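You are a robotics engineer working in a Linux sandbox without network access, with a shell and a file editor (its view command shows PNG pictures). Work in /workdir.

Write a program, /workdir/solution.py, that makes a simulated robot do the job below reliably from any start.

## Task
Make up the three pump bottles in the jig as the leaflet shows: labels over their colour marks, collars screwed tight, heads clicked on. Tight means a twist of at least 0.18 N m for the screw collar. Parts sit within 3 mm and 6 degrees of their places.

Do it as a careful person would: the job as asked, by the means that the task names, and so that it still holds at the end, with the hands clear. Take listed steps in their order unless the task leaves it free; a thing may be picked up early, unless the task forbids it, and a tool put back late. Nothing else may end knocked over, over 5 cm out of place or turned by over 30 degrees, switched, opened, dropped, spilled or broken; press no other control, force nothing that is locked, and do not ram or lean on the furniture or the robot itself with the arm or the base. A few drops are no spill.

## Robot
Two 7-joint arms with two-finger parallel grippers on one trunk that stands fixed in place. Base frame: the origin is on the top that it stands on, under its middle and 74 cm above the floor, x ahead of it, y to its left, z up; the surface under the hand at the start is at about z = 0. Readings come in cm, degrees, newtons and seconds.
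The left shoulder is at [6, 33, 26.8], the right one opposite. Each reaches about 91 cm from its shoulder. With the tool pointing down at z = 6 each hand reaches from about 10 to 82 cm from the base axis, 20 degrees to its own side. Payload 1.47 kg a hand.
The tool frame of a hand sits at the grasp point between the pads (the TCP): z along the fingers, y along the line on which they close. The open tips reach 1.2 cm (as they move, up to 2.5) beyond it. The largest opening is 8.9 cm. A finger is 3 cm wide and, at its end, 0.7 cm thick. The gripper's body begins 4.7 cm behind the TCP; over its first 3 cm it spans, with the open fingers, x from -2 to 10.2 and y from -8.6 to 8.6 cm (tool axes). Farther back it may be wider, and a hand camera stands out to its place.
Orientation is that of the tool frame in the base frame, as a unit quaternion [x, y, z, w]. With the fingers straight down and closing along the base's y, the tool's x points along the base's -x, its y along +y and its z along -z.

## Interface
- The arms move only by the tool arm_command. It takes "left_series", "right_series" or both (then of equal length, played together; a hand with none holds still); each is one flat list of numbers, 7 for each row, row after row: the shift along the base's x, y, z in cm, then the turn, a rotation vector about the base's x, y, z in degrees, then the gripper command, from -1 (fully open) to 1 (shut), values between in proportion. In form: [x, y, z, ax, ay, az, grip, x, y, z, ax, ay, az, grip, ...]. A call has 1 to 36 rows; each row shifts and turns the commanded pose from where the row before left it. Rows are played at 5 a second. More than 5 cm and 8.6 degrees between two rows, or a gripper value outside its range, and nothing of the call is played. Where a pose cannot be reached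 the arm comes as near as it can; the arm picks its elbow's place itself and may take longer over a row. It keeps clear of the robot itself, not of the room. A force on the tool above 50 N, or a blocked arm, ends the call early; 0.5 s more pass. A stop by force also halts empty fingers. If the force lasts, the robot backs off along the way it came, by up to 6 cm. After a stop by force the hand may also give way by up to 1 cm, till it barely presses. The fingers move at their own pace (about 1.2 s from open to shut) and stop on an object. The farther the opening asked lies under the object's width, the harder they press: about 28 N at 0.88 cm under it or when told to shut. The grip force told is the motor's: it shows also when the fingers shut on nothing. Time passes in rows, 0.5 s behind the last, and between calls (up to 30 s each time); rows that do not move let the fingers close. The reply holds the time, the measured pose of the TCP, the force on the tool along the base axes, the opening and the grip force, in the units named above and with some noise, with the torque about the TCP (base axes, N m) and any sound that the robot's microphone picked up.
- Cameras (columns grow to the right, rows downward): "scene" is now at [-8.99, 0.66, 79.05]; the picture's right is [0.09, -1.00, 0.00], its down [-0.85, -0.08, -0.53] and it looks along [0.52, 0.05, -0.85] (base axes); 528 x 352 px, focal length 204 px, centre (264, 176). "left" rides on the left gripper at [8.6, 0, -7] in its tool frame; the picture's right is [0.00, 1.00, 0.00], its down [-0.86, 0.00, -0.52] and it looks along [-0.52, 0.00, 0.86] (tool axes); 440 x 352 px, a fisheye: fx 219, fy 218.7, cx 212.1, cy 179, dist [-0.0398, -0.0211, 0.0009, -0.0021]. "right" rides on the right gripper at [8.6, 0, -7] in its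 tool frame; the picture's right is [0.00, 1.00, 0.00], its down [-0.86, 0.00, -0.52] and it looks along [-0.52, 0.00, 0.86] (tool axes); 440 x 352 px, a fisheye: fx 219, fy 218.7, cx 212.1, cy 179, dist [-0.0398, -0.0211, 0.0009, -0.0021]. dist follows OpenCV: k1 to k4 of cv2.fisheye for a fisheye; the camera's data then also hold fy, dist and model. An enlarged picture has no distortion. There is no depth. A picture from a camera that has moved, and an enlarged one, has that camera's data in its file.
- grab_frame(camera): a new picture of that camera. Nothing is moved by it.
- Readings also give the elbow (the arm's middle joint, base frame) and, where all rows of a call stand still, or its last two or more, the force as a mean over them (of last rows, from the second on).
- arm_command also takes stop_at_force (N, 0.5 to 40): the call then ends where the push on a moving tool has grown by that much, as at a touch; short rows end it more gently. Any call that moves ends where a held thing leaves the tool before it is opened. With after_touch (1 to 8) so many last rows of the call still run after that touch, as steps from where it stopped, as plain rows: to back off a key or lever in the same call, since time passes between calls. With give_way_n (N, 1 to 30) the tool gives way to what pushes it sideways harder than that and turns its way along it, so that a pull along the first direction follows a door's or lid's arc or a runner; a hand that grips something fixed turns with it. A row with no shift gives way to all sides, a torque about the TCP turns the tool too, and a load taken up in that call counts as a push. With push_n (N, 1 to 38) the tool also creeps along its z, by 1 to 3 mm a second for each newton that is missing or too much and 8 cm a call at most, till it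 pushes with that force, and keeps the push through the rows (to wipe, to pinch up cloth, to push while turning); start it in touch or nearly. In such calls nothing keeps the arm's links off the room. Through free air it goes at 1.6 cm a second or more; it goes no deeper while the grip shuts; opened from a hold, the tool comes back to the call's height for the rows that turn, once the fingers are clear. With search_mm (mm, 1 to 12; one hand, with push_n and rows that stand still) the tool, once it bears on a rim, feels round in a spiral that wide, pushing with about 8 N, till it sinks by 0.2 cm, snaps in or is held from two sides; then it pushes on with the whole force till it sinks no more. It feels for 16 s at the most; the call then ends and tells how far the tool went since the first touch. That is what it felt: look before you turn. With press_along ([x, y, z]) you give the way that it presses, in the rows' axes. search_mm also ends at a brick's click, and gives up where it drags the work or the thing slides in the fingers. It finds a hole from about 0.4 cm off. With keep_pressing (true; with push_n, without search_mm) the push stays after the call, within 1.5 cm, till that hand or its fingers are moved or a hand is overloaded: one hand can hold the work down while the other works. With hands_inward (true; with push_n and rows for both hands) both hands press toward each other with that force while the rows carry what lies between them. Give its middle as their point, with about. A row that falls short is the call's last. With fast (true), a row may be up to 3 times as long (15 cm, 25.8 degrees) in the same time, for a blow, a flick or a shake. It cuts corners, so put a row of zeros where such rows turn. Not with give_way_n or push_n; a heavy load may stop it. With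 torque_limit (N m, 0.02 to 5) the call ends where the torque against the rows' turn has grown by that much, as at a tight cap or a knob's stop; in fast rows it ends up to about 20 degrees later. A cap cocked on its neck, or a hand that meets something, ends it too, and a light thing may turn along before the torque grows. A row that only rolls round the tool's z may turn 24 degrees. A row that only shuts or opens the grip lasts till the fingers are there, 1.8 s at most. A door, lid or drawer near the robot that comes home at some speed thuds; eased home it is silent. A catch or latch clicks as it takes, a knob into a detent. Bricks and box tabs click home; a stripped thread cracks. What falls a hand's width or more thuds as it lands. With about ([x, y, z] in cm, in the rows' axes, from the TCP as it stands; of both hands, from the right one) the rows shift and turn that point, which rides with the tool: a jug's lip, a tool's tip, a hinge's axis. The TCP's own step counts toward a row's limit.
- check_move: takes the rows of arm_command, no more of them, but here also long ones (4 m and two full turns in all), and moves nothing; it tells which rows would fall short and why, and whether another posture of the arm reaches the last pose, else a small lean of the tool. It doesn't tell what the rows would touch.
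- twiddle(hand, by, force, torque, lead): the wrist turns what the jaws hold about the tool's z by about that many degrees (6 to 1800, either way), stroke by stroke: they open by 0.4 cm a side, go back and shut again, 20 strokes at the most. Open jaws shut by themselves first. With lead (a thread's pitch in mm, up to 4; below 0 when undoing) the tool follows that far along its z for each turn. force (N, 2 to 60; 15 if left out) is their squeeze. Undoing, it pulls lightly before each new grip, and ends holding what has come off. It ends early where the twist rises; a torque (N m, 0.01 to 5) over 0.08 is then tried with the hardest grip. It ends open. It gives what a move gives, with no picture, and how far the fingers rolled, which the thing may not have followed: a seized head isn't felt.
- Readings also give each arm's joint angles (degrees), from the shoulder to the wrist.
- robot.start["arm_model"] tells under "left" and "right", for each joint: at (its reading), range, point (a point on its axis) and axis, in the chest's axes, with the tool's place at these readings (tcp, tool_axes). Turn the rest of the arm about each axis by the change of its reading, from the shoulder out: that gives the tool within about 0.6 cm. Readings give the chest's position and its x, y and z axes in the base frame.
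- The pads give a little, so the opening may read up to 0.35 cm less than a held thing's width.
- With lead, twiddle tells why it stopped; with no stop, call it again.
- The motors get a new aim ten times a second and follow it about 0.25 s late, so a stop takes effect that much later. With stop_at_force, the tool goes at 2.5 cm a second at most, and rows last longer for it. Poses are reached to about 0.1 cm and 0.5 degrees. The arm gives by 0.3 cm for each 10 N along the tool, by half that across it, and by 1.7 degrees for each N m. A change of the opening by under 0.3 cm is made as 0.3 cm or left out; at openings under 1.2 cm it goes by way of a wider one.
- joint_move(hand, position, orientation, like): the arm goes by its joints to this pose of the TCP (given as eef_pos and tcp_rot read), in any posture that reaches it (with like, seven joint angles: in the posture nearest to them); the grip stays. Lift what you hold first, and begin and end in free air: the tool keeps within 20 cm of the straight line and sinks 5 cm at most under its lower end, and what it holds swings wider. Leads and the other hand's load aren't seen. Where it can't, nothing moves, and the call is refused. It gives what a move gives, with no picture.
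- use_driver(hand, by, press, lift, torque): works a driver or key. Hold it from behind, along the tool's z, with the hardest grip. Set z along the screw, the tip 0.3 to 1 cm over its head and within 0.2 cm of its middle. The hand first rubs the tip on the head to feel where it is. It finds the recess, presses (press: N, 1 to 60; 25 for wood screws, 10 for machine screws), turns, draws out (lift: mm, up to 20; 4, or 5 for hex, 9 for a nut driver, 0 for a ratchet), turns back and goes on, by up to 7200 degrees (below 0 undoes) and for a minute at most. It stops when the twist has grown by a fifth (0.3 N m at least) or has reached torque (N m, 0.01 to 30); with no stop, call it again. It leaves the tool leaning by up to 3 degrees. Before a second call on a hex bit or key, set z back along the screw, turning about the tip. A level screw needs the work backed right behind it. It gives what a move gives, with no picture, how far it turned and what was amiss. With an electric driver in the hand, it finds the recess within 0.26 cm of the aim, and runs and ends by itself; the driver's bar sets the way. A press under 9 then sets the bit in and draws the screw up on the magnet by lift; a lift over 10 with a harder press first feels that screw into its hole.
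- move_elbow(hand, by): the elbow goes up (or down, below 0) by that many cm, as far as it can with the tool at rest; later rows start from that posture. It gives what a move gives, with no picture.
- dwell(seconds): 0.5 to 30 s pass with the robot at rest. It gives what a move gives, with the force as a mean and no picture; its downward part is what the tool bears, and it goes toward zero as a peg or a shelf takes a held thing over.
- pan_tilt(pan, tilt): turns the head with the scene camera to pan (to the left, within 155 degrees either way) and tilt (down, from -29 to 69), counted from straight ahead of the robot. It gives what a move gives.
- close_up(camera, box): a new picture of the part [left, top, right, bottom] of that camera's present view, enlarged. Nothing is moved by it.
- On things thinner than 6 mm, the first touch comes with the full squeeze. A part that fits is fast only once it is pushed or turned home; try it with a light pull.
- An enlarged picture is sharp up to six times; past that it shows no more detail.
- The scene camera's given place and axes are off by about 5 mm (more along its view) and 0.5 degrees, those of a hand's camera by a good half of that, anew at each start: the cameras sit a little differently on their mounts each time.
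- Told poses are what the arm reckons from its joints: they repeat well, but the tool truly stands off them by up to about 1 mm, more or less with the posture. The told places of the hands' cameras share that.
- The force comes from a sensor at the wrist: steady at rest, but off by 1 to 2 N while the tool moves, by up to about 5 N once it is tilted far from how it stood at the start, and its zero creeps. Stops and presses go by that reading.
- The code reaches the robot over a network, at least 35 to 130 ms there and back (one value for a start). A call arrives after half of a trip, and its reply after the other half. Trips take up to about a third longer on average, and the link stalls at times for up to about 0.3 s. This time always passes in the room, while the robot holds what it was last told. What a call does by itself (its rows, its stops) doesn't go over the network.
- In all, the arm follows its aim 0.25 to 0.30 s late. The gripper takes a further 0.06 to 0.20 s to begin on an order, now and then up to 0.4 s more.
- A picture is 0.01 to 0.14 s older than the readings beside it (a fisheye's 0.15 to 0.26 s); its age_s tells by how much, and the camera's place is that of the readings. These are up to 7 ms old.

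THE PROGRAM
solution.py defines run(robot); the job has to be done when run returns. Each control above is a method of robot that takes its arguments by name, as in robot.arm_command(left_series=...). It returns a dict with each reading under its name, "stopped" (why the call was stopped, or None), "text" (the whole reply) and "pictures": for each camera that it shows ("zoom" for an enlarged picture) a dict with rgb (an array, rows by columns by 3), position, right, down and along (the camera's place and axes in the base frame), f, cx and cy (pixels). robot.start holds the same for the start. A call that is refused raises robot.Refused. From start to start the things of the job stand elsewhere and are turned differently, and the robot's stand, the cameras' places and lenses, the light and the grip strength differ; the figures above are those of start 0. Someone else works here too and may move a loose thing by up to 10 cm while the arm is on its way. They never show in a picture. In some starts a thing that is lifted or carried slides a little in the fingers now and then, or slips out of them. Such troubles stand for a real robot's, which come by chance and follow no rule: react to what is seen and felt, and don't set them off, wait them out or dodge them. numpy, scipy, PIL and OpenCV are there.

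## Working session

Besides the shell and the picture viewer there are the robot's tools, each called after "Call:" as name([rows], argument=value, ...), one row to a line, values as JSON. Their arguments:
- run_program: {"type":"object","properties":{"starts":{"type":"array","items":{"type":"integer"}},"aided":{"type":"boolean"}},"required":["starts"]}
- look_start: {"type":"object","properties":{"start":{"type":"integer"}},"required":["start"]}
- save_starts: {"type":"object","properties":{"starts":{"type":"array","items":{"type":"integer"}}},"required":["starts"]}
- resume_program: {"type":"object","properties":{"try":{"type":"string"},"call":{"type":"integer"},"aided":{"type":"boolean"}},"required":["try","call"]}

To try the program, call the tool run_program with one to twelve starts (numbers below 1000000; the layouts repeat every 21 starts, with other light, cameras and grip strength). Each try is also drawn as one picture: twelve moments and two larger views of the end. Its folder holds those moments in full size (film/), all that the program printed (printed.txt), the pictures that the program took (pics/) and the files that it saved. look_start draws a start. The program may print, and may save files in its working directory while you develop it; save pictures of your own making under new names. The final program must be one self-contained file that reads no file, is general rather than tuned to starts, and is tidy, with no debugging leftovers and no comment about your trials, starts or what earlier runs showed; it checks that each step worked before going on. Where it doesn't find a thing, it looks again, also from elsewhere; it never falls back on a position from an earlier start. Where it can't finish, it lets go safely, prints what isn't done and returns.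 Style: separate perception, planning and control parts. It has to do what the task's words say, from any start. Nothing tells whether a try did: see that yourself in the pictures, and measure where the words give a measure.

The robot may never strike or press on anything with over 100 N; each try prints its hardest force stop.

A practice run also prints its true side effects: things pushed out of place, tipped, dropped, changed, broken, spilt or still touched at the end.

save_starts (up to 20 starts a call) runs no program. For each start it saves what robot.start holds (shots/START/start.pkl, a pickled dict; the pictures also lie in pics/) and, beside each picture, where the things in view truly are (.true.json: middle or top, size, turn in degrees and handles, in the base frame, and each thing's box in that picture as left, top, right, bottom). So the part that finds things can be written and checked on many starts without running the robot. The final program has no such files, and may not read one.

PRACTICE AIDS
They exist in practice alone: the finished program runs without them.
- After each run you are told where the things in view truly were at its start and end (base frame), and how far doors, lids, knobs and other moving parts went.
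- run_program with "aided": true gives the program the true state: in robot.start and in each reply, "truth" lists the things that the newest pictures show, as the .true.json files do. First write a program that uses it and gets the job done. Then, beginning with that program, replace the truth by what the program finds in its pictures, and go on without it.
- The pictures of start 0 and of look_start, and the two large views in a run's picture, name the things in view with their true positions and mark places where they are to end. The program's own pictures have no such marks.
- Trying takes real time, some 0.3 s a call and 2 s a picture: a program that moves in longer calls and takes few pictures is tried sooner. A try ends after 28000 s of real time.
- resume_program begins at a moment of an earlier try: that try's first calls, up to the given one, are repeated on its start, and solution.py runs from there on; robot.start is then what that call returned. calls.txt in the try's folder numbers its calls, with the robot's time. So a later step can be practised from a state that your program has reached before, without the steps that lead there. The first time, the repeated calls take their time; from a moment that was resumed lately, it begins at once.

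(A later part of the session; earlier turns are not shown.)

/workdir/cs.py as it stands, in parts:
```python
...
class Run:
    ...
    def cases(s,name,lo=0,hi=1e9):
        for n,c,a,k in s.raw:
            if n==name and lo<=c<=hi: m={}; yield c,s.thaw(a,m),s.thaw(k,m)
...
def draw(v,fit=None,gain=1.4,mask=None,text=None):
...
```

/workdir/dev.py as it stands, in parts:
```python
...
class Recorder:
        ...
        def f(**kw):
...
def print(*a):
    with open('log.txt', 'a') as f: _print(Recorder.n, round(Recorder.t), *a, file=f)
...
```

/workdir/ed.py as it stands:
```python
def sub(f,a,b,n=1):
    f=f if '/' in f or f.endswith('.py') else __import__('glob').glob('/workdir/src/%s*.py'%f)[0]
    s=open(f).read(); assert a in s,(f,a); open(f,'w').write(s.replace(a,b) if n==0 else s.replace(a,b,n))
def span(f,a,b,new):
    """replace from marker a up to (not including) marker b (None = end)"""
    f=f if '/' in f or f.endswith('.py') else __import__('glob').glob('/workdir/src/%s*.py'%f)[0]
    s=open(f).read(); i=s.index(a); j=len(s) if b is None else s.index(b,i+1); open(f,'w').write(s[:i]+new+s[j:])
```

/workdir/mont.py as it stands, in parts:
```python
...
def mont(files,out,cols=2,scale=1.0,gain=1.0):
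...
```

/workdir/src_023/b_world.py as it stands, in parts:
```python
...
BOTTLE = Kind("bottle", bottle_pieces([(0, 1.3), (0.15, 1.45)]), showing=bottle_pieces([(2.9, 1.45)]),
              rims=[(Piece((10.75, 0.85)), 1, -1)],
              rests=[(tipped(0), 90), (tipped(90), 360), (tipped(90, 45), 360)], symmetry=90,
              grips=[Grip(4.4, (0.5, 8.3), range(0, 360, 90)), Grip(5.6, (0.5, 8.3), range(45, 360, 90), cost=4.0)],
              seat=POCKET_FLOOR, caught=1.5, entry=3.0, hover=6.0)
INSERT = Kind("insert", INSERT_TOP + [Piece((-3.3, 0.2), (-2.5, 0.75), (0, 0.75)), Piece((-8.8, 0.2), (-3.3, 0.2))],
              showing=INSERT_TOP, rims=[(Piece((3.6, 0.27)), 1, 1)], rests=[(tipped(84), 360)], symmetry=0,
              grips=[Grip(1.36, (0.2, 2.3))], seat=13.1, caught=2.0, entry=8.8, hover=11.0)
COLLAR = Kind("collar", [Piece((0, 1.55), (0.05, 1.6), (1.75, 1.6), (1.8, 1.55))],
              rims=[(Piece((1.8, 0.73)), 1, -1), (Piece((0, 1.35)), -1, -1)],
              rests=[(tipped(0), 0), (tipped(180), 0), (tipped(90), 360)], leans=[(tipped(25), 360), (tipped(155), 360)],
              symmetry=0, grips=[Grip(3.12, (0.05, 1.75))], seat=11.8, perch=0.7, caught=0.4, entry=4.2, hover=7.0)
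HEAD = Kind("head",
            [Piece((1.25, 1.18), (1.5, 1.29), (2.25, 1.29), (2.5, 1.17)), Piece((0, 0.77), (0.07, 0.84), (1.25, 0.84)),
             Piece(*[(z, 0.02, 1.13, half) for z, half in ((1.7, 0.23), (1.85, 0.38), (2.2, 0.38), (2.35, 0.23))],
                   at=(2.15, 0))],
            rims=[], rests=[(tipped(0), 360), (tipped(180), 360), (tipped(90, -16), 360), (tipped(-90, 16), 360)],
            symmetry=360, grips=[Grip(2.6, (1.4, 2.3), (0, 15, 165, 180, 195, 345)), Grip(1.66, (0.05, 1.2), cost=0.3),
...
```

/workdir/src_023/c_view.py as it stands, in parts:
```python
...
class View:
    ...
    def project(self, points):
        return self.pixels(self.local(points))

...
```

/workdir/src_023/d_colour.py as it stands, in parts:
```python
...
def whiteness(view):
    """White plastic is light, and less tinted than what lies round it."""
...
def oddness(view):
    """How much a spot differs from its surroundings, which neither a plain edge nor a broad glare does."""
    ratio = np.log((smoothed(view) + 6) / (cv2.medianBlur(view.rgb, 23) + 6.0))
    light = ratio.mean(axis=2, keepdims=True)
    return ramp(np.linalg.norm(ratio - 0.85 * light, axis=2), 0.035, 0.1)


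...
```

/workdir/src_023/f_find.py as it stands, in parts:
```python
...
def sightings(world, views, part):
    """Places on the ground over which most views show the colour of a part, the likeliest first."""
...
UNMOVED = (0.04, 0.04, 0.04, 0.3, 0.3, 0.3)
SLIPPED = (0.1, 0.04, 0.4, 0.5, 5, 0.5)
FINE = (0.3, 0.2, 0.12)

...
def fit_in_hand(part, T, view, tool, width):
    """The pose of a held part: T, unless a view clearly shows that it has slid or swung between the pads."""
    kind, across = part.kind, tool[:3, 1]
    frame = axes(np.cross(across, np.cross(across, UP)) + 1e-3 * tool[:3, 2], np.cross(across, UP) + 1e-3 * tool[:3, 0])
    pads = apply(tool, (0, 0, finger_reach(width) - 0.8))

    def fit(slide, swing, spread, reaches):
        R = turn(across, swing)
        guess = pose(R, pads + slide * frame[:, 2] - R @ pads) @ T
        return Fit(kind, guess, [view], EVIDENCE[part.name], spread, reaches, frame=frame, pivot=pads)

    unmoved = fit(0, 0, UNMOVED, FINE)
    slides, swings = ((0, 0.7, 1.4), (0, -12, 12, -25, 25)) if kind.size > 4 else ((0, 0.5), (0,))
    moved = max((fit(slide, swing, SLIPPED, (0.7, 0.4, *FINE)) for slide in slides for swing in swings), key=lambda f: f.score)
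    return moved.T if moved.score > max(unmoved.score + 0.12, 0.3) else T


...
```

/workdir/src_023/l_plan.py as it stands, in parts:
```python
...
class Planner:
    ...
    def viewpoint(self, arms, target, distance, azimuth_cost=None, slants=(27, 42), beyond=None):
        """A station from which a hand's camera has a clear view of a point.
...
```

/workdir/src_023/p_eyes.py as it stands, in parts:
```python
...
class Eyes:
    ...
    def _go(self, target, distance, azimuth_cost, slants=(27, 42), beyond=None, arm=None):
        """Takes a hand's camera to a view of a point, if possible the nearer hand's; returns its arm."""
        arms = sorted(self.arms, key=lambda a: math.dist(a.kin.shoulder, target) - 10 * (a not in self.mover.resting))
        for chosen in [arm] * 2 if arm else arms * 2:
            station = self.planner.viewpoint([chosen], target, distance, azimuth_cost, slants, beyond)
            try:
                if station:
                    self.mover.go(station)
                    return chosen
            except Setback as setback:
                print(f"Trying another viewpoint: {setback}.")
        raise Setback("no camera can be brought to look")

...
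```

```bash
cd /workdir && cat src/d_colour.py src/c_view.py
```

```text
def cached(make):
    """Lets a view remember the image that `make` derives from it."""
    def lookup(view):
        if make not in view.maps:
            view.maps[make] = np.ascontiguousarray(make(view), np.float32)
        return view.maps[make]
    return lookup


@cached
def smoothed(view):
    return cv2.GaussianBlur(view.rgb.astype(np.float32), (0, 0), 0.7 if view.distortion is not None else 1.0)


@cached
def brightness(view):
    return 2 * np.log(smoothed(view).mean(axis=2) + 6)


def balance(camera, views, bench):
    """Takes the lit parts of the jig's top as the camera's white."""
    spots = np.concatenate([grid((x, x), (-13, 13), JIG_TOP, 0.5) for x in (-3.4, 3.4)])
    colours = np.concatenate([values[seen] for values, seen in
                              (view.read(smoothed(view), apply(bench, spots), view.cover()) for view in views)])
    light = colours.sum(axis=1)
    camera.white = np.median(colours[light >= np.median(light)], axis=0)


def ramp(values, low, high):
    return np.clip((values - low) / (high - low), 0, 1)


@cached
def tones(view):
    """Log ratios of red and of blue to green, and log lightness, all against white."""
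    rgb = (smoothed(view) + 3) / (view.camera.white + 3)
    return [np.log(rgb[..., 0] / rgb[..., 1]), np.log(rgb[..., 2] / rgb[..., 1]), np.log(rgb.mean(axis=2))]


@cached
def pinkness(view):
    red, blue, _ = tones(view)
    return ramp(red + 0.5 * blue, 0.18, 0.5)


@cached
def greenness(view):
    red, blue, _ = tones(view)
    return ramp(-red - blue, 0.25, 0.65) * ramp(-red, 0.05, 0.25)


@cached
def blueness(view):
    red, blue, _ = tones(view)
    return ramp(blue - red, 0.4, 0.75) * ramp(blue, 0.1, 0.25)


@cached
def yellowness(view):
    red, blue, _ = tones(view)
    return ramp(-red - blue, 0.1, 0.28) * ramp(red, -0.05, 0.05)


@cached
def blackness(view):
    """Black plastic is dark, or a plain grey where a lamp glints on it."""
    red, blue, light = tones(view)
    red, blue = (cv2.GaussianBlur(tone, (0, 0), 1.0) for tone in (red, blue))
    plain = ramp(np.hypot(red + 0.03, 0.5 * (blue - 0.08)), 0.09, 0.04)
    unsaturated = ramp(np.hypot(red + 0.03, blue - 0.08), 0.4, 0.25)
    return np.minimum(0.8 * ramp(-light, 0.8, 1.6) + 0.45 * plain, 1) * unsaturated


@cached
def whiteness(view):
    """White plastic is light, and less tinted than what lies round it."""
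    red, blue, light = tones(view)
    tint = np.hypot(red, blue - 0.01)
    window = min(int(view.focal[0] / 16), 75) * 2 + 1
    around = np.clip(cv2.medianBlur(np.uint8(np.minimum(tint * 500, 255)), window) / 500, 0.1, 0.2)
    return ramp(tint / around, 0.8, 0.2) * ramp(light, -1.4, -0.8) * (0.75 + 0.25 * ramp(light, -0.6, 0.3))


@cached
def oddness(view):
    """How much a spot differs from its surroundings, which neither a plain edge nor a broad glare does."""
    ratio = np.log((smoothed(view) + 6) / (cv2.medianBlur(view.rgb, 23) + 6.0))
    light = ratio.mean(axis=2, keepdims=True)
    return ramp(np.linalg.norm(ratio - 0.85 * light, axis=2), 0.035, 0.1)


EVIDENCE = {"pink bottle": pinkness, "green bottle": greenness, "blue bottle": blueness,
            "collar": yellowness, "head": blackness, "insert": whiteness}


# ---------------------------------------------------------------------------------------------
# Perception: pictures, and the poses of the things in them.
# ---------------------------------------------------------------------------------------------

class Camera:
    """What has been learnt of a camera: the error of its told pose and its colour cast."""

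    def __init__(self, name):
        self.name = name
        self.correction = np.eye(4)
        self.white = None


class View:
    """A picture, with the spheres that the robot filled when it was taken."""

    def __init__(self, camera, picture, told, robot_spheres):
        self.camera, self.told, self.robot_spheres = camera, told, robot_spheres
        self.rgb = np.asarray(picture["rgb"], np.uint8)
        self.size = np.array(self.rgb.shape[1::-1])
        self.focal = np.array([picture["f"], picture.get("fy", picture["f"])])
        self.centre = np.array([picture["cx"], picture["cy"]]) - 0.5
        self.distortion = picture["dist"] if picture.get("model") == "fisheye" else None
        self.maps = {}

    @property
    def T(self):
        return self.told @ self.camera.correction

    @property
    def eye(self):
        return self.T[:3, 3]

    def local(self, points, T=None):
        T = self.T if T is None else T
        return (np.asarray(points, float) - T[:3, 3]) @ T[:3, :3]

    def pixels(self, local):
        if self.distortion is None:
            return self.centre + self.focal * local[..., :2] / np.maximum(local[..., 2:], 1e-2)
        radius = np.linalg.norm(local[..., :2], axis=-1, keepdims=True) + 1e-9
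        slant = np.arctan2(radius, local[..., 2:])
        bent = slant * np.polyval([*self.distortion[::-1], 1], np.minimum(slant, 1.3) ** 2)
        return self.centre + self.focal * local[..., :2] * bent / radius

    def project(self, points):
        return self.pixels(self.local(points))

    def scale(self, point):
        """Pixels to a cm at a point."""
        local = self.local(point)
        return self.focal[0] / max(local[2] if self.distortion is None else np.linalg.norm(local), 1.0)

    def sample(self, image, pixels):
        rows = np.asarray(pixels, np.float32).reshape(len(pixels), -1, 2)
        values = cv2.remap(image, rows, None, cv2.INTER_LINEAR, borderMode=cv2.BORDER_REPLICATE)
        return values.reshape(np.shape(pixels)[:-1] + image.shape[2:])

    def inside(self, pixels):
        """Which pixels lie in the picture and, for a fisheye, in its lit circle."""
        good = np.all((pixels > 1) & (pixels < self.size - 2), axis=-1)
        if self.distortion is not None:
            good &= np.linalg.norm((pixels - self.centre) / self.focal, axis=-1) < 0.93
        return good

    def paint(self, mask, points):
        """Fills the picture of a convex body."""
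        local = self.local(points)
        local = local[local[:, 2] > 0.1 * np.linalg.norm(local, axis=1)]
        if len(local) >= 3:
            rim = local[cv2.convexHull((local[:, :2] / local[:, 2:]).astype(np.float32), returnPoints=False)[:, 0]]
            rim = np.linspace(rim, np.roll(rim, -1, axis=0), 6, endpoint=False, axis=1).reshape(-1, 3)
            cv2.fillPoly(mask, [np.rint(self.pixels(rim) * 8).astype(np.int32)], 1, shift=3)

    def robot_mask(self):
        if "robot" not in self.maps:
            mask = np.zeros(self.rgb.shape[:2], np.uint8)
            around = np.arange(12) * np.pi / 6
            for *centre, radius in self.robot_spheres:
                out = np.array(centre) - self.eye
                if out @ self.T[:3, 2] > 0 and np.linalg.norm(out) > radius + 1:
                    R = axes(out, self.T[:3, 0] + 0.01)
                    self.paint(mask, centre + 1.1 * radius * (np.outer(np.cos(around), R[:, 0])
                                                             + np.outer(np.sin(around), R[:, 1])))
            self.maps["robot"] = cv2.dilate(mask, np.ones((5, 5), np.uint8))
        return self.maps["robot"]

    def cover(self, things=()):
        """A mask of the pixels that the robot or one of the things takes up."""
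        mask = self.robot_mask().copy()
        for thing in things:
            for piece in thing.pieces:
                self.paint(mask, apply(thing.T, piece.points))
        return mask

    def read(self, image, points, cover):
        """The image's values at points of the room, and which of the points are in plain view."""
        local = self.local(points)
        pixels = self.pixels(local)
        seen = self.inside(pixels) & (local[..., 2] > 1) & (self.sample(cover, pixels) == 0)
        return self.sample(image, pixels), seen


def grid(xs, ys, z, step):
    """Points of a level grid, with x along the first axis."""
    X, Y = np.meshgrid(np.arange(xs[0], xs[1] + 1e-6, step), np.arange(ys[0], ys[1] + 1e-6, step), indexing="ij")
    return np.stack([X, Y, np.full_like(X, z)], axis=-1)


def find_bench(view):
    """The rough bench frame, from the blue board with the pale jig on it, and how well they match."""
    rgb = view.rgb.astype(np.float32) + 4
    blue, cover, step = np.log(rgb[..., 2] / rgb[..., 0]), view.cover(), 0.5
    near = grid((-22, 18), (-42, 42), 0, step)
    on_jig = within(near, JIG_SPAN)
    by_jig = within(near, ((-6, 9), (-16, 16)))
    board = np.where(within(near, BOARD_SPAN), 1.0 * ~by_jig, -1.0)
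    jig = np.where(on_jig, -1.0, 1.0 * within(near, ((-4.5, 7.5), (-17, 17))))
    best = (-1.0, None)
    for yaw in range(-12, 13, 2):
        frame = pose(turn(UP, yaw))
        places = apply(frame, grid((-5, 80), (-80, 70), 0, step))
        score = 0
        for template, height in ((board, BOARD_TOP), (jig, JIG_TOP)):
            values, seen = view.read(blue, places + height * UP, cover)
            low, high = np.percentile(values[seen], (30, 93))
            signed = np.clip((values - (low + high) / 2) / (high - low) * 4, -1, 1) * seen
            score = score + cv2.matchTemplate(signed.astype(np.float32), template.astype(np.float32), cv2.TM_CCORR)
        score /= np.abs(board).sum() + np.abs(jig).sum()
        i, j = np.unravel_index(np.argmax(score), score.shape)
        if score[i, j] > best[0]:
            best = (score[i, j], shifted(frame, places[i, j] - apply(frame, near[0, 0])))
    return best[1], best[0]


def find_leaflet(view, bench):
    """The pose of the leaning leaflet: the band of white paper and black print behind the board."""
    rgb = view.rgb.astype(np.float32) + 4
    grey = np.log(rgb.mean(axis=2))
    print_ = np.minimum(cv2.morphologyEx(grey, cv2.MORPH_BLACKHAT, np.ones((5, 5), np.uint8)), 0.3)
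    plane = bench @ pose(turn((0, 1, 0), LEAFLET_LEAN), (LEAFLET_FOOT, 0, 0))
    sheet = grid((4, LEAFLET_LENGTH - 2), (-45, 45), 0, 0.5)[..., ::-1]
    cover = view.cover([Thing("rack", FIXTURES["rack"], shifted(bench, 3 * UP))])
    score = 0
    for image in (grey + print_, print_, np.log(rgb[..., 2] / rgb[..., 0])):
        values, seen = view.read(image, apply(plane, sheet), cover)
        score = score + ((values - values[seen].mean()) / values[seen].std() * seen).sum(axis=0)
    offset = sheet[0, np.argmax(np.convolve(score, np.ones(int(4 * LEAFLET_HALF) + 1), "same")), 1]
    return plane @ pose(None, (0, offset, 0))
```

```bash
cd /workdir && python3 - <<'E'
from cs import *
R=Run('023_start15'); ims=[]
for c,a,k in R.cases('candidates',637,637):
    W,wanted,views,ro=a
    if wanted.kind is not INSERT: continue
    print(len(views),[v.call for v in views]); 
    print([p.round(1) for p in sightings(W,views,wanted)][:10])
    for v in views[:3]:
        im=draw(v,text=str(v.call)); 
        for X,col in (((48,-8.8,.9),(0,255,0)),((22.84,36.55,.87),(0,0,255))): cv2.circle(im,tuple(np.rint(v.project(np.array(X))).astype(int)),14,col,1)
        ims.append(im)
    for v in views[:3]: ims.append(cv2.cvtColor(np.uint8(255*whiteness(v)*oddness(v)),cv2.COLOR_GRAY2BGR))
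mont(ims,'v/a.png',3)
E
```

```text
3 [629, 633, 637]
[array([30.8, -1.7,  5.3]), array([30.4,  7.5,  5.3]), array([ 32. , -13.3,   5.3]), array([20.5, 36.7,  0. ]), array([33.2, -5.3,  5.3]), array([30.4, -7.3,  5.3]), array([ 30.4, -10.5,   5.3]), array([37.6, -8.9,  5.3]), array([38.1, 35.5,  0.9]), array([46.9, 35.1,  0.9])]
```

View /workdir/v/a.png

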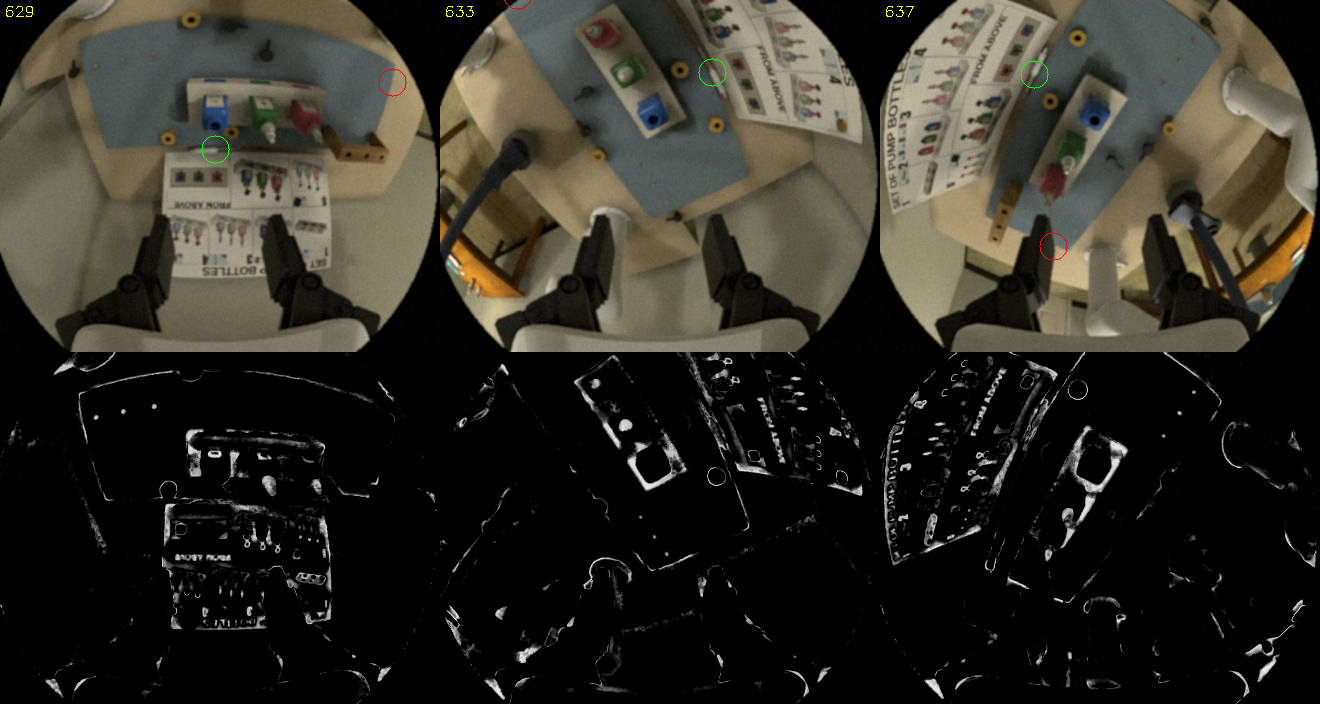

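```bash
cd /workdir && cat ed.py && cat > e1.py <<'E'
from ed import *
# viewpoints farther off where near ones fail
sub('p_', '''        for chosen in [arm] * 2 if arm else arms * 2:
            station = self.planner.viewpoint([chosen], target, distance, azimuth_cost, slants, beyond)
''','''        for farther, chosen in itertools.product((0, 3, 7, 12), [arm] if arm else arms):
            station = self.planner.viewpoint([chosen], target, distance + farther, azimuth_cost, slants, beyond)
''')
# in-hand: only a bottle that was taken lying can swing far
sub('f_', '''SLIPPED = (0.1, 0.04, 0.4, 0.5, 5, 0.5)
''','''SLID = (0.04, 0.04, 0.4, 0.3, 0.3, 0.3)
SWUNG = (0.1, 0.04, 0.4, 0.5, 5, 0.5)
''')
span('f_','''    slides, swings = ((0, 0.7''','''    return moved.T if''','''    top_heavy = kind is BOTTLE and part.tilt > 20
    slides, swings = ((0, 0.7, 1.4), (0, -12, 12, -25, 25)) if top_heavy else ((0, 0.5), (0,))
    spread = SWUNG if top_heavy or kind in (COLLAR, HEAD) else SLID
    moved = max((fit(slide, swing, spread, (0.7, 0.4, *FINE)) for slide in slides for swing in swings), key=lambda f: f.score)
''')
E
python3 e1.py; sed -n '/^def fit_in_hand/,/^def face_colour/p' src/f_find.py
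```

```text
def sub(f,a,b,n=1):
    f=f if '/' in f or f.endswith('.py') else __import__('glob').glob('/workdir/src/%s*.py'%f)[0]
    s=open(f).read(); assert a in s,(f,a); open(f,'w').write(s.replace(a,b) if n==0 else s.replace(a,b,n))
def span(f,a,b,new):
    """replace from marker a up to (not including) marker b (None = end)"""
    f=f if '/' in f or f.endswith('.py') else __import__('glob').glob('/workdir/src/%s*.py'%f)[0]
    s=open(f).read(); i=s.index(a); j=len(s) if b is None else s.index(b,i+1); open(f,'w').write(s[:i]+new+s[j:])
def fit_in_hand(part, T, view, tool, width):
    """The pose of a held part: T, unless a view clearly shows that it has slid or swung between the pads."""
    kind, across = part.kind, tool[:3, 1]
    frame = axes(np.cross(across, np.cross(across, UP)) + 1e-3 * tool[:3, 2], np.cross(across, UP) + 1e-3 * tool[:3, 0])
    pads = apply(tool, (0, 0, finger_reach(width) - 0.8))

    def fit(slide, swing, spread, reaches):
        R = turn(across, swing)
        guess = pose(R, pads + slide * frame[:, 2] - R @ pads) @ T
        return Fit(kind, guess, [view], EVIDENCE[part.name], spread, reaches, frame=frame, pivot=pads)

    unmoved = fit(0, 0, UNMOVED, FINE)
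    top_heavy = kind is BOTTLE and part.tilt > 20
    slides, swings = ((0, 0.7, 1.4), (0, -12, 12, -25, 25)) if top_heavy else ((0, 0.5), (0,))
    spread = SWUNG if top_heavy or kind in (COLLAR, HEAD) else SLID
    moved = max((fit(slide, swing, spread, (0.7, 0.4, *FINE)) for slide in slides for swing in swings), key=lambda f: f.score)
    return moved.T if moved.score > max(unmoved.score + 0.12, 0.3) else T


def face_colour(world, views, image, T, centre, half, but=None):
```

```bash
cd /workdir && wc -l src/*.py && cat src/a_geom.py src/b_world.py
```

```text
    96 src/a_geom.py
   315 src/b_world.py
   151 src/c_view.py
    95 src/d_colour.py
   168 src/e_fit.py
   191 src/f_find.py
   102 src/k_kin.py
   280 src/l_plan.py
   278 src/l_reach.py
   198 src/m_control.py
   217 src/p_eyes.py
   201 src/q_skills.py
   170 src/r_job.py
  2462 total
import collections
import contextlib
import functools
import itertools
import math

import cv2
import numpy as np
from scipy.sparse.csgraph import dijkstra
from scipy.spatial.distance import cdist
from scipy.spatial.transform import Rotation

UP = np.array([0.0, 0.0, 1.0])


def unit(v):
    v = np.asarray(v, float)
    return v / np.maximum(np.linalg.norm(v, axis=-1, keepdims=True), 1e-12)


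def turn(axis, degrees):
    return Rotation.from_rotvec(unit(axis) * math.radians(degrees)).as_matrix()


def rot_log(R):
    return Rotation.from_matrix(R).as_rotvec()


def rot_exp(v):
    return Rotation.from_rotvec(v).as_matrix()


def pose(R=None, p=(0, 0, 0)):
    T = np.eye(4)
    if R is not None:
        T[:3, :3] = R
    T[:3, 3] = p
    return T


def inverse(T):
    return pose(T[:3, :3].T, -T[:3, :3].T @ T[:3, 3])


def apply(T, points):
    return np.asarray(points, float) @ T[:3, :3].T + T[:3, 3]


def carried(poses, spheres):
    """Spheres (x, y, z, radius) of one frame, with that frame at each of the poses."""
    centres = spheres[:, :3] @ np.swapaxes(poses[..., :3, :3], -1, -2) + poses[..., None, :3, 3]
    return np.concatenate([centres, np.broadcast_to(spheres[:, 3:], (*centres.shape[:-1], 1))], axis=-1)


def shifted(T, by):
    return pose(T[:3, :3], T[:3, 3] + by)


def between(A, B, s):
    """The pose a fraction s along the straight way from A to B."""
    spin = rot_log(B[:3, :3] @ A[:3, :3].T)
    return pose(rot_exp(spin * s) @ A[:3, :3], A[:3, 3] + (B[:3, 3] - A[:3, 3]) * s)


def gap(A, B):
    """Distance (cm) and angle (degrees) between two poses."""
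    return (float(np.linalg.norm(A[:3, 3] - B[:3, 3])),
            math.degrees(np.linalg.norm(rot_log(A[:3, :3] @ B[:3, :3].T))))


def angle(a, b):
    return math.degrees(math.acos(float(np.clip(unit(a) @ unit(b), -1, 1))))


def align(a, b):
    """The least rotation that takes the direction a to b."""
    return turn(np.cross(a, b), angle(a, b))


def axes(z, x):
    """A rotation with the given z axis and its x axis as near to x as can be."""
    z = unit(z)
    y = unit(np.cross(z, x))
    return np.column_stack([np.cross(y, z), y, z])


def level(degrees):
    return np.array([math.cos(math.radians(degrees)), math.sin(math.radians(degrees)), 0.0])


def bearing(v):
    return math.degrees(math.atan2(v[1], v[0]))


def wrap(degrees, period=360.0):
    return (degrees + period / 2) % period - period / 2


# ---------------------------------------------------------------------------------------------
# What the things of the job are like. Lengths are in cm.
# ---------------------------------------------------------------------------------------------

class Piece:
    """A convex body of level rings (z, radius[, straight half length in x, and in y])."""

    def __init__(self, *rings, at=(0.0, 0.0)):
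        rings = np.array([(*r, 0, 0)[:4] for r in rings], float)
        around = (np.arange(32) + 0.5) * np.pi / 16
        circle = np.column_stack([np.cos(around), np.sin(around)])
        outline = at + rings[:, 1, None, None] * circle + rings[:, None, 2:] * np.sign(circle)
        heights = np.broadcast_to(rings[:, 0, None, None], (len(rings), 32, 1))
        self.points = np.unique(np.concatenate([outline, heights], axis=2).reshape(-1, 3), axis=0)
        widest = rings[np.argmax(rings[:, 1:] @ (2, 1, 1))]
        self.corner = widest[1]
        self.half = np.append(widest[2:] + widest[1], np.ptp(rings[:, 0]) / 2)
        self.centre = np.append(at, rings[:, 0].min() + self.half[2])

    def spheres(self):
        """Spheres that roughly cover the piece."""
        longest = np.argmax(self.half)
        radius = np.linalg.norm(np.delete(self.half, longest)) * 0.9
        along = np.eye(3)[longest] * max(self.half[longest] - radius / 2, 0)
        return beads(self.centre - along, self.centre + along, radius, 1.2)


def block(xs, ys, zs):
    half = (np.ptp(xs) / 2, np.ptp(ys) / 2)
    return Piece((zs[0], 0, *half), (zs[1], 0, *half), at=(np.mean(xs), np.mean(ys)))


def beads(a, b, radius, spacing=0.8):
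    """Spheres (x, y, z, radius) in a row from a to b."""
    count = math.ceil(math.dist(a, b) / (radius * spacing)) + 1
    return np.column_stack([np.linspace(a, b, count), np.full(count, radius)])


class Thing:
    """Pieces at a pose in the base frame."""

    def __init__(self, name, pieces, T):
        self.name, self.pieces, self.T = name, pieces, T

    def points(self, T=None):
        return apply(self.T if T is None else T, np.vstack([p.points for p in self.pieces]))


BOARD_TOP, JIG_TOP, POCKET_FLOOR, RACK_TOP = 0.9, 5.3, 2.3, 10.3
POCKET_HALF = 2.3
POCKET_PLACES = (8.5, 0.0, -8.5)
RACK_HOLES = ((7.0, 21.0), (7.0, 27.0), (7.0, 33.0))
RACK_SHELVES = ((7.0, 24.0), (7.0, 30.0))
COLOURS = ("pink", "green", "blue")

# The work place in the bench frame, whose origin lies on the table under the middle of the jig.
BOARD_SPAN = ((-17.0, 13.0), (-37.0, 37.0))
JIG_SPAN = ((-4.5, 4.5), (-13.5, 13.5))
RACK_SPAN = ((5.0, 9.0), (18.0, 36.0))
TABLE_SPANS = (((-44.5, 35.5), (-44.0, 60.5)), ((-44.5, -9.5), (-61.5, -44.0)))
FIXTURES = {
    "table": [block(*span, (-9, 0)) for span in TABLE_SPANS],
    "board": [block(*BOARD_SPAN, (-1, BOARD_TOP))],
    "pegs": [Piece((0, 0.25), (1.7, 0.25), at=(-10.0, y)) for y in (-20.2, -26.7, -33.2)],
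    "jig": [block(*JIG_SPAN, (BOARD_TOP, JIG_TOP))],
    "rack": [block(*RACK_SPAN, (BOARD_TOP, RACK_TOP))],
    "walls": [block((-9, 60), (-90, -45.5), (-80, 200)), block((-120, 0), (-90, -62), (-80, 200)),
              block((37, 60), (-90, 150), (-80, 200)), block((12, 40), (-50, 150), (61, 90)),
              block((23, 40), (-50, 150), (49, 62))],
}
LEAFLET_FOOT, LEAFLET_LEAN, LEAFLET_HALF, LEAFLET_LENGTH = 15.5, 27.0, 21.0, 29.7
LEAFLET = [block((0, 14), (-LEAFLET_HALF - 1, LEAFLET_HALF + 1), (0, LEAFLET_LENGTH))]
PART_CEILING = 12.0


class Grip:
    """Two sides of a part that lie `width` apart over some heights, at these turns about the z axis of `frame`."""

    def __init__(self, width, heights, rolls=range(0, 360, 15), cost=0.0, frame=np.eye(4)):
        self.width, self.heights, self.rolls, self.cost, self.frame = width, heights, rolls, cost, frame


class Shape:
    """What a camera sees of a thing: the outline of some pieces, and the edges of flat faces and holes.

    Each of the `rims` is a ring, the way it faces along z, and whether it is brighter inside.
    """

    def __init__(self, pieces, rims):
        self.outlined, self.rims = pieces, rims
        self.points = np.vstack([p.points for p in pieces])
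        self.bottom, self.top = self.points[:, 2].min(), self.points[:, 2].max()
        self.middle = np.array([0.0, 0.0, (self.bottom + self.top) / 2])
        self.size = np.linalg.norm(self.points - self.middle, axis=1).max()


class Kind(Shape):
    """A kind of part. Its frame has z up as it is mounted and x toward its label or spout.

    `showing` are the pieces that stay in sight when it is mounted. `rests` are the ways in which it
    lies on level ground and `leans` some in which it lies on an edge, each with the turn about the
    vertical after which it looks the same. Its shape repeats after a turn by `symmetry` about its
    axis (0 for a round part). `seat` is the height of its frame when it is mounted, and it perches
    `perch` above that till it is made fast. Above the perch, it can safely be let go below `caught`,
    clears what it goes onto at `entry`, and is lined up with that at `hover`. `pushes` are the
    rising forces with which it is lowered onto the perch.
    """

    def __init__(self, name, pieces, rims, rests, symmetry, grips, seat, caught, entry, hover,
                 perch=0.0, pushes=(3, 8), leans=(), showing=None):
        super().__init__(pieces, rims)
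        self.name, self.pieces, self.sunk = name, pieces, Shape(showing or pieces, rims)
        self.rests, self.leans, self.symmetry, self.grips = rests, list(leans), symmetry, grips
        self.seat, self.perch, self.caught, self.entry, self.hover = seat, perch, caught, entry, hover
        self.pushes, self.width = pushes, grips[0].width
        self.spheres = np.vstack([piece.spheres() for piece in pieces])

    def levelled(self, R):
        """The resting orientation nearest to R."""
        ups = []
        for rest, _ in self.rests:
            spin = bearing(R[2]) - bearing(rest[2])
            ups.append(turn(UP, round(spin / self.symmetry) * self.symmetry if self.symmetry else spin) @ rest[2])
        return align(R @ max(ups, key=lambda up: up @ R[2]), UP) @ R

    def laid(self, R, place):
        """The pose in which it is turned by R and has its middle over a place on the ground."""
        T = pose(R, place - R @ self.middle)
        return shifted(T, (place[2] - apply(T, self.points)[:, 2].min()) * UP)


def tipped(degrees, roll=0):
    return turn((1, 0, 0), degrees) @ turn(UP, roll)


def bottle_pieces(foot):
    rings = (*foot, (8.3, 1.45), (8.85, 1.25), (9.15, 0.75))
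    return [Piece(*[(z, 0.75, half, half) for z, half in rings]), Piece((9.15, 1.22), (10.5, 1.22), (10.75, 1.15))]


INSERT_TOP = [Piece((0, 1.15), (0.2, 1.15)), Piece((0.2, 0.68), (2.3, 0.68), (2.4, 0.55)),
              Piece((2.4, 0.35), (3.5, 0.35), (3.6, 0.27))]
BOTTLE = Kind("bottle", bottle_pieces([(0, 1.3), (0.15, 1.45)]), showing=bottle_pieces([(2.9, 1.45)]),
              rims=[(Piece((10.75, 0.85)), 1, -1)],
              rests=[(tipped(0), 90), (tipped(90), 360), (tipped(90, 45), 360)], symmetry=90,
              grips=[Grip(4.4, (0.5, 8.3), range(0, 360, 90)), Grip(5.6, (0.5, 8.3), range(45, 360, 90), cost=4.0)],
              seat=POCKET_FLOOR, caught=1.5, entry=3.0, hover=6.0)
INSERT = Kind("insert", INSERT_TOP + [Piece((-3.3, 0.2), (-2.5, 0.75), (0, 0.75)), Piece((-8.8, 0.2), (-3.3, 0.2))],
              showing=INSERT_TOP, rims=[(Piece((3.6, 0.27)), 1, 1)], rests=[(tipped(84), 360)], symmetry=0,
              grips=[Grip(1.36, (0.2, 2.3))], seat=13.1, caught=2.0, entry=8.8, hover=11.0)
COLLAR = Kind("collar", [Piece((0, 1.55), (0.05, 1.6), (1.75, 1.6), (1.8, 1.55))],
              rims=[(Piece((1.8, 0.73)), 1, -1), (Piece((0, 1.35)), -1, -1)],
              rests=[(tipped(0), 0), (tipped(180), 0), (tipped(90), 360)], leans=[(tipped(25), 360), (tipped(155), 360)],
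              symmetry=0, grips=[Grip(3.12, (0.05, 1.75))], seat=11.8, perch=0.7, caught=0.4, entry=4.2, hover=7.0)
HEAD = Kind("head",
            [Piece((1.25, 1.18), (1.5, 1.29), (2.25, 1.29), (2.5, 1.17)), Piece((0, 0.77), (0.07, 0.84), (1.25, 0.84)),
             Piece(*[(z, 0.02, 1.13, half) for z, half in ((1.7, 0.23), (1.85, 0.38), (2.2, 0.38), (2.35, 0.23))],
                   at=(2.15, 0))],
            rims=[], rests=[(tipped(0), 360), (tipped(180), 360), (tipped(90, -16), 360), (tipped(-90, 16), 360)],
            symmetry=360, grips=[Grip(2.6, (1.4, 2.3), (0, 15, 165, 180, 195, 345)), Grip(1.66, (0.05, 1.2), cost=0.3),
                                 Grip(2.5, (-0.8, 0.8), (0, 180), 2.0, pose(tipped(90), (0, 0, 1.25)))],
            seat=15.5, perch=0.45, caught=0.38, entry=0.75, hover=4.5, pushes=(3, 8, 14, 20))
STACK = (BOTTLE, INSERT, COLLAR, HEAD)


class Part(Thing):
    """A part of the kit. It is `propped` while it sits in a hole or on another part.

    `pocket` is where it has been mounted, `fast` whether the work on it is done there, and
    `checked` whether it has been seen to sit right.
    """

    def __init__(self, kind, T, colour=None, propped=False, pocket=None):
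        super().__init__(f"{colour} {kind.name}" if colour else kind.name, kind.pieces, T)
        self.kind, self.colour, self.propped = kind, colour, propped
        self.pocket, self.fast, self.checked = pocket, False, False

    @property
    def tilt(self):
        return angle(self.T[:3, 2], UP)

    @property
    def shape(self):
        return self.kind.sunk if self.propped else self.kind

    @property
    def middle(self):
        return apply(self.T, self.shape.middle)


class World:
    """What is known of the bench and the parts on it. `doubt` is how far off the bench may be."""

    UNSEEN = [block((-22, 35), (-60, 60), (0, PART_CEILING))]

    def __init__(self, bench, leaflet):
        self.bench, self.leaflet, self.doubt = bench, leaflet, 2.0
        self.parts, self.marks = [], None
        self.surveyed, self.last_seen = False, None

    def fixtures(self):
        things = [Thing(name, pieces, self.bench) for name, pieces in FIXTURES.items()]
        return things + [Thing("post", pieces, T) for pieces, T in POST] + [Thing("leaflet", LEAFLET, self.leaflet)]

    def unseen(self):
        """The room in which a loose part may stand unnoticed."""
        return Thing("unseen", self.UNSEEN, self.bench)

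    def obstacles(self):
        return self.fixtures() + self.parts + ([] if self.surveyed else [self.unseen()])

    def loose(self, kind):
        return [part for part in self.parts if part.kind is kind and part.pocket is None]

    def mounted(self, kind, pocket):
        return next((part for part in self.parts if part.kind is kind and part.pocket == pocket), None)

    def under(self, kind, pocket):
        """The part onto which one of this kind goes; None for a bottle or where it is not there yet."""
        return None if kind is BOTTLE else self.mounted(STACK[STACK.index(kind) - 1], pocket)

    def covered(self, part):
        """Whether the next part has been mounted on a mounted one."""
        return any(other.pocket == part.pocket and self.under(other.kind, other.pocket) is part for other in self.parts)

    def vacant(self, kind):
        """The pockets that are ready for a part of this kind."""
        return [pocket for pocket in range(len(POCKET_PLACES))
                if not self.mounted(kind, pocket) and (kind is BOTTLE or self.under(kind, pocket))]

    def suits(self, part, pocket):
        return part.colour in (None, self.marks[pocket])

    def missing(self):
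        """Stand-ins for the parts whose places are not known."""
        names = collections.Counter(part.name for part in self.parts)
        kit = [Part(kind, pose(), colour if kind is BOTTLE else None) for kind in STACK for colour in COLOURS]
        return [part for k, part in enumerate(kit) if sum(p.name == part.name for p in kit[:k + 1]) > names[part.name]]

    def unsettle(self, place):
        """Notes that the parts round a place may have moved: the loose ones have to be found anew."""
        near = [part for part in self.parts if math.dist(part.middle[:2], place[:2]) < 14]
        for part in near:
            part.checked = False
        self.parts = [part for part in self.parts if part not in near or part.pocket is not None]
        self.surveyed, self.last_seen = False, place

    def seat(self, kind, pocket):
        """The pose of a mounted part, with its label or spout to the front."""
        T = self.bench @ pose(turn(UP, 180), (0, POCKET_PLACES[pocket], kind.seat))
        if self.under(kind, pocket):
            T[:2, 3] = self.under(kind, pocket).middle[:2]
        return T

    def grounded(self, points):
        """The points of the table, board, jig or rack that lie under points of the base frame."""
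        local = apply(inverse(self.bench), points)
        local[..., 2] = np.select([within(local, span) for span in (JIG_SPAN, RACK_SPAN, BOARD_SPAN)],
                                  [JIG_TOP, RACK_TOP, BOARD_TOP], 0.0)
        return apply(self.bench, local)

    def on_table(self, points, margin=0.0):
        local = apply(inverse(self.bench), points)
        return np.any([within(local, span, margin) for span in TABLE_SPANS], axis=0)


def within(points, span, margin=0.0):
    return np.all([(points[..., i] > low + margin) & (points[..., i] < high - margin)
                   for i, (low, high) in enumerate(span)], axis=0)


# ---------------------------------------------------------------------------------------------
# What the robot is like.
# ---------------------------------------------------------------------------------------------

WIDEST = 8.9
POST = [([Piece((0, 5.0), (1.5, 5.0)), block((-3, 3), (-3, 3), (0, 12))], pose()),
        ([block((-3, 3), (-3, 3), (0, 70))], pose(turn((0, 1, 0), -12), (0, 0, 8)))]

# Capsules round the left arm with all joints at zero, from its foot: link, two ends, radius.
LINKS = [(0, (0, 0, 2), (0, 0, 14), 6.0), (1, (0, 0, 16), (0, 0, 27), 5.4),
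         (2, (0, -7.5, 26.8), (0, -7.5, 42), 5.0), (2, (0, -7.5, 42), (0, 0, 42), 5.0),
         (3, (0, 0, 44), (1, -1, 53), 4.8), (3, (5.25, -2, 56.1), (5.25, 6.5, 56.1), 5.0),
         (4, (5.25, 6.5, 56.1), (-2.5, 6.5, 65.5), 4.9), (4, (-2.5, 6.5, 65.5), (-2.5, 0, 65.5), 4.7),
         (4, (-2.5, 0, 65.5), (-2.5, 0, 76), 4.4), (5, (-2.5, 1, 77), (-2.5, 7, 84), 3.8),
         (5, (-2.5, 7, 84), (-2.5, 6.5, 90.4), 4.0), (6, (-2.5, 4, 90.4), (-2.5, 0, 90.4), 4.2),
         (6, (-2.5, 0, 90.4), (-10.6, 0, 89.9), 4.3), (6, (-10.1, 0, 90.4), (-10.1, 0, 99), 4.1)]
LENS = np.array([8.6, 0.0, -7.0])
CAMERA_MOUNT = pose(axes((-0.517, 0, 0.856), (0, 1, 0)), LENS)


def finger_reach(width):
    """How far the finger tips reach beyond the tool's centre point at an opening."""
    return math.sqrt(5.5 ** 2 - (width / 2 - 0.9) ** 2) - 2.99


def hand_spheres(width):
    """Spheres round the gripper and its camera, in the tool frame."""
    y, tip = width / 2, finger_reach(width)
    finger = [beads((-1.15, y + 0.4, z), (1.15, y + 0.4, z), 0.4, 2) for z in tip - 0.4 - 0.85 * np.arange(5)]
    finger += [np.array([(x, y + 0.35, tip - 0.15, 0.15) for x in (-1.35, 1.35)]),
               beads((0, y + 0.7, tip - 1.8), (0, y + 0.9, tip - 4.2), 0.7, 1.5)]
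    for x in (-0.5, 0.5):
        finger += [beads((x, y + 1.2, tip - 5.2), (x, y + 3.0, tip - 7.8), 1.15, 1.4),
                   beads((x, y + 0.6, tip - 5.3), (x, 2.0, -6.0), 0.9, 2.0)]
    finger += [beads((0, y + 3.0, tip - 7.8), (0, 4.5, -9.0), 1.2, 1.4)]
    finger = np.vstack(finger)
    body = [beads((0, -3.2, z), (0, 3.2, z), r) for z, r in ((-6.7, 2.1), (-8.5, 2.9))]
    body += [beads((x, -3.9, -5.8), (x, 3.9, -5.8), 1.1, 1.5) for x in (-1.1, 1.1)]
    body += [beads((0, -1.8, z), (0, 1.8, z), 3.8) for z in (-11.0, -14.0)]
    body += [np.array([(0, 0, -17.5, 4.2), (0, 5.3, -18, 1.6), (-4.2, 0, -10, 2.5), (9.2, 0, -8.3, 2.1)]),
             beads((4, 0, -12.3), (8, 0, -9.3), 1.0, 1.5)]
    return np.vstack([finger, finger * (1, -1, 1, 1)] + body)
```

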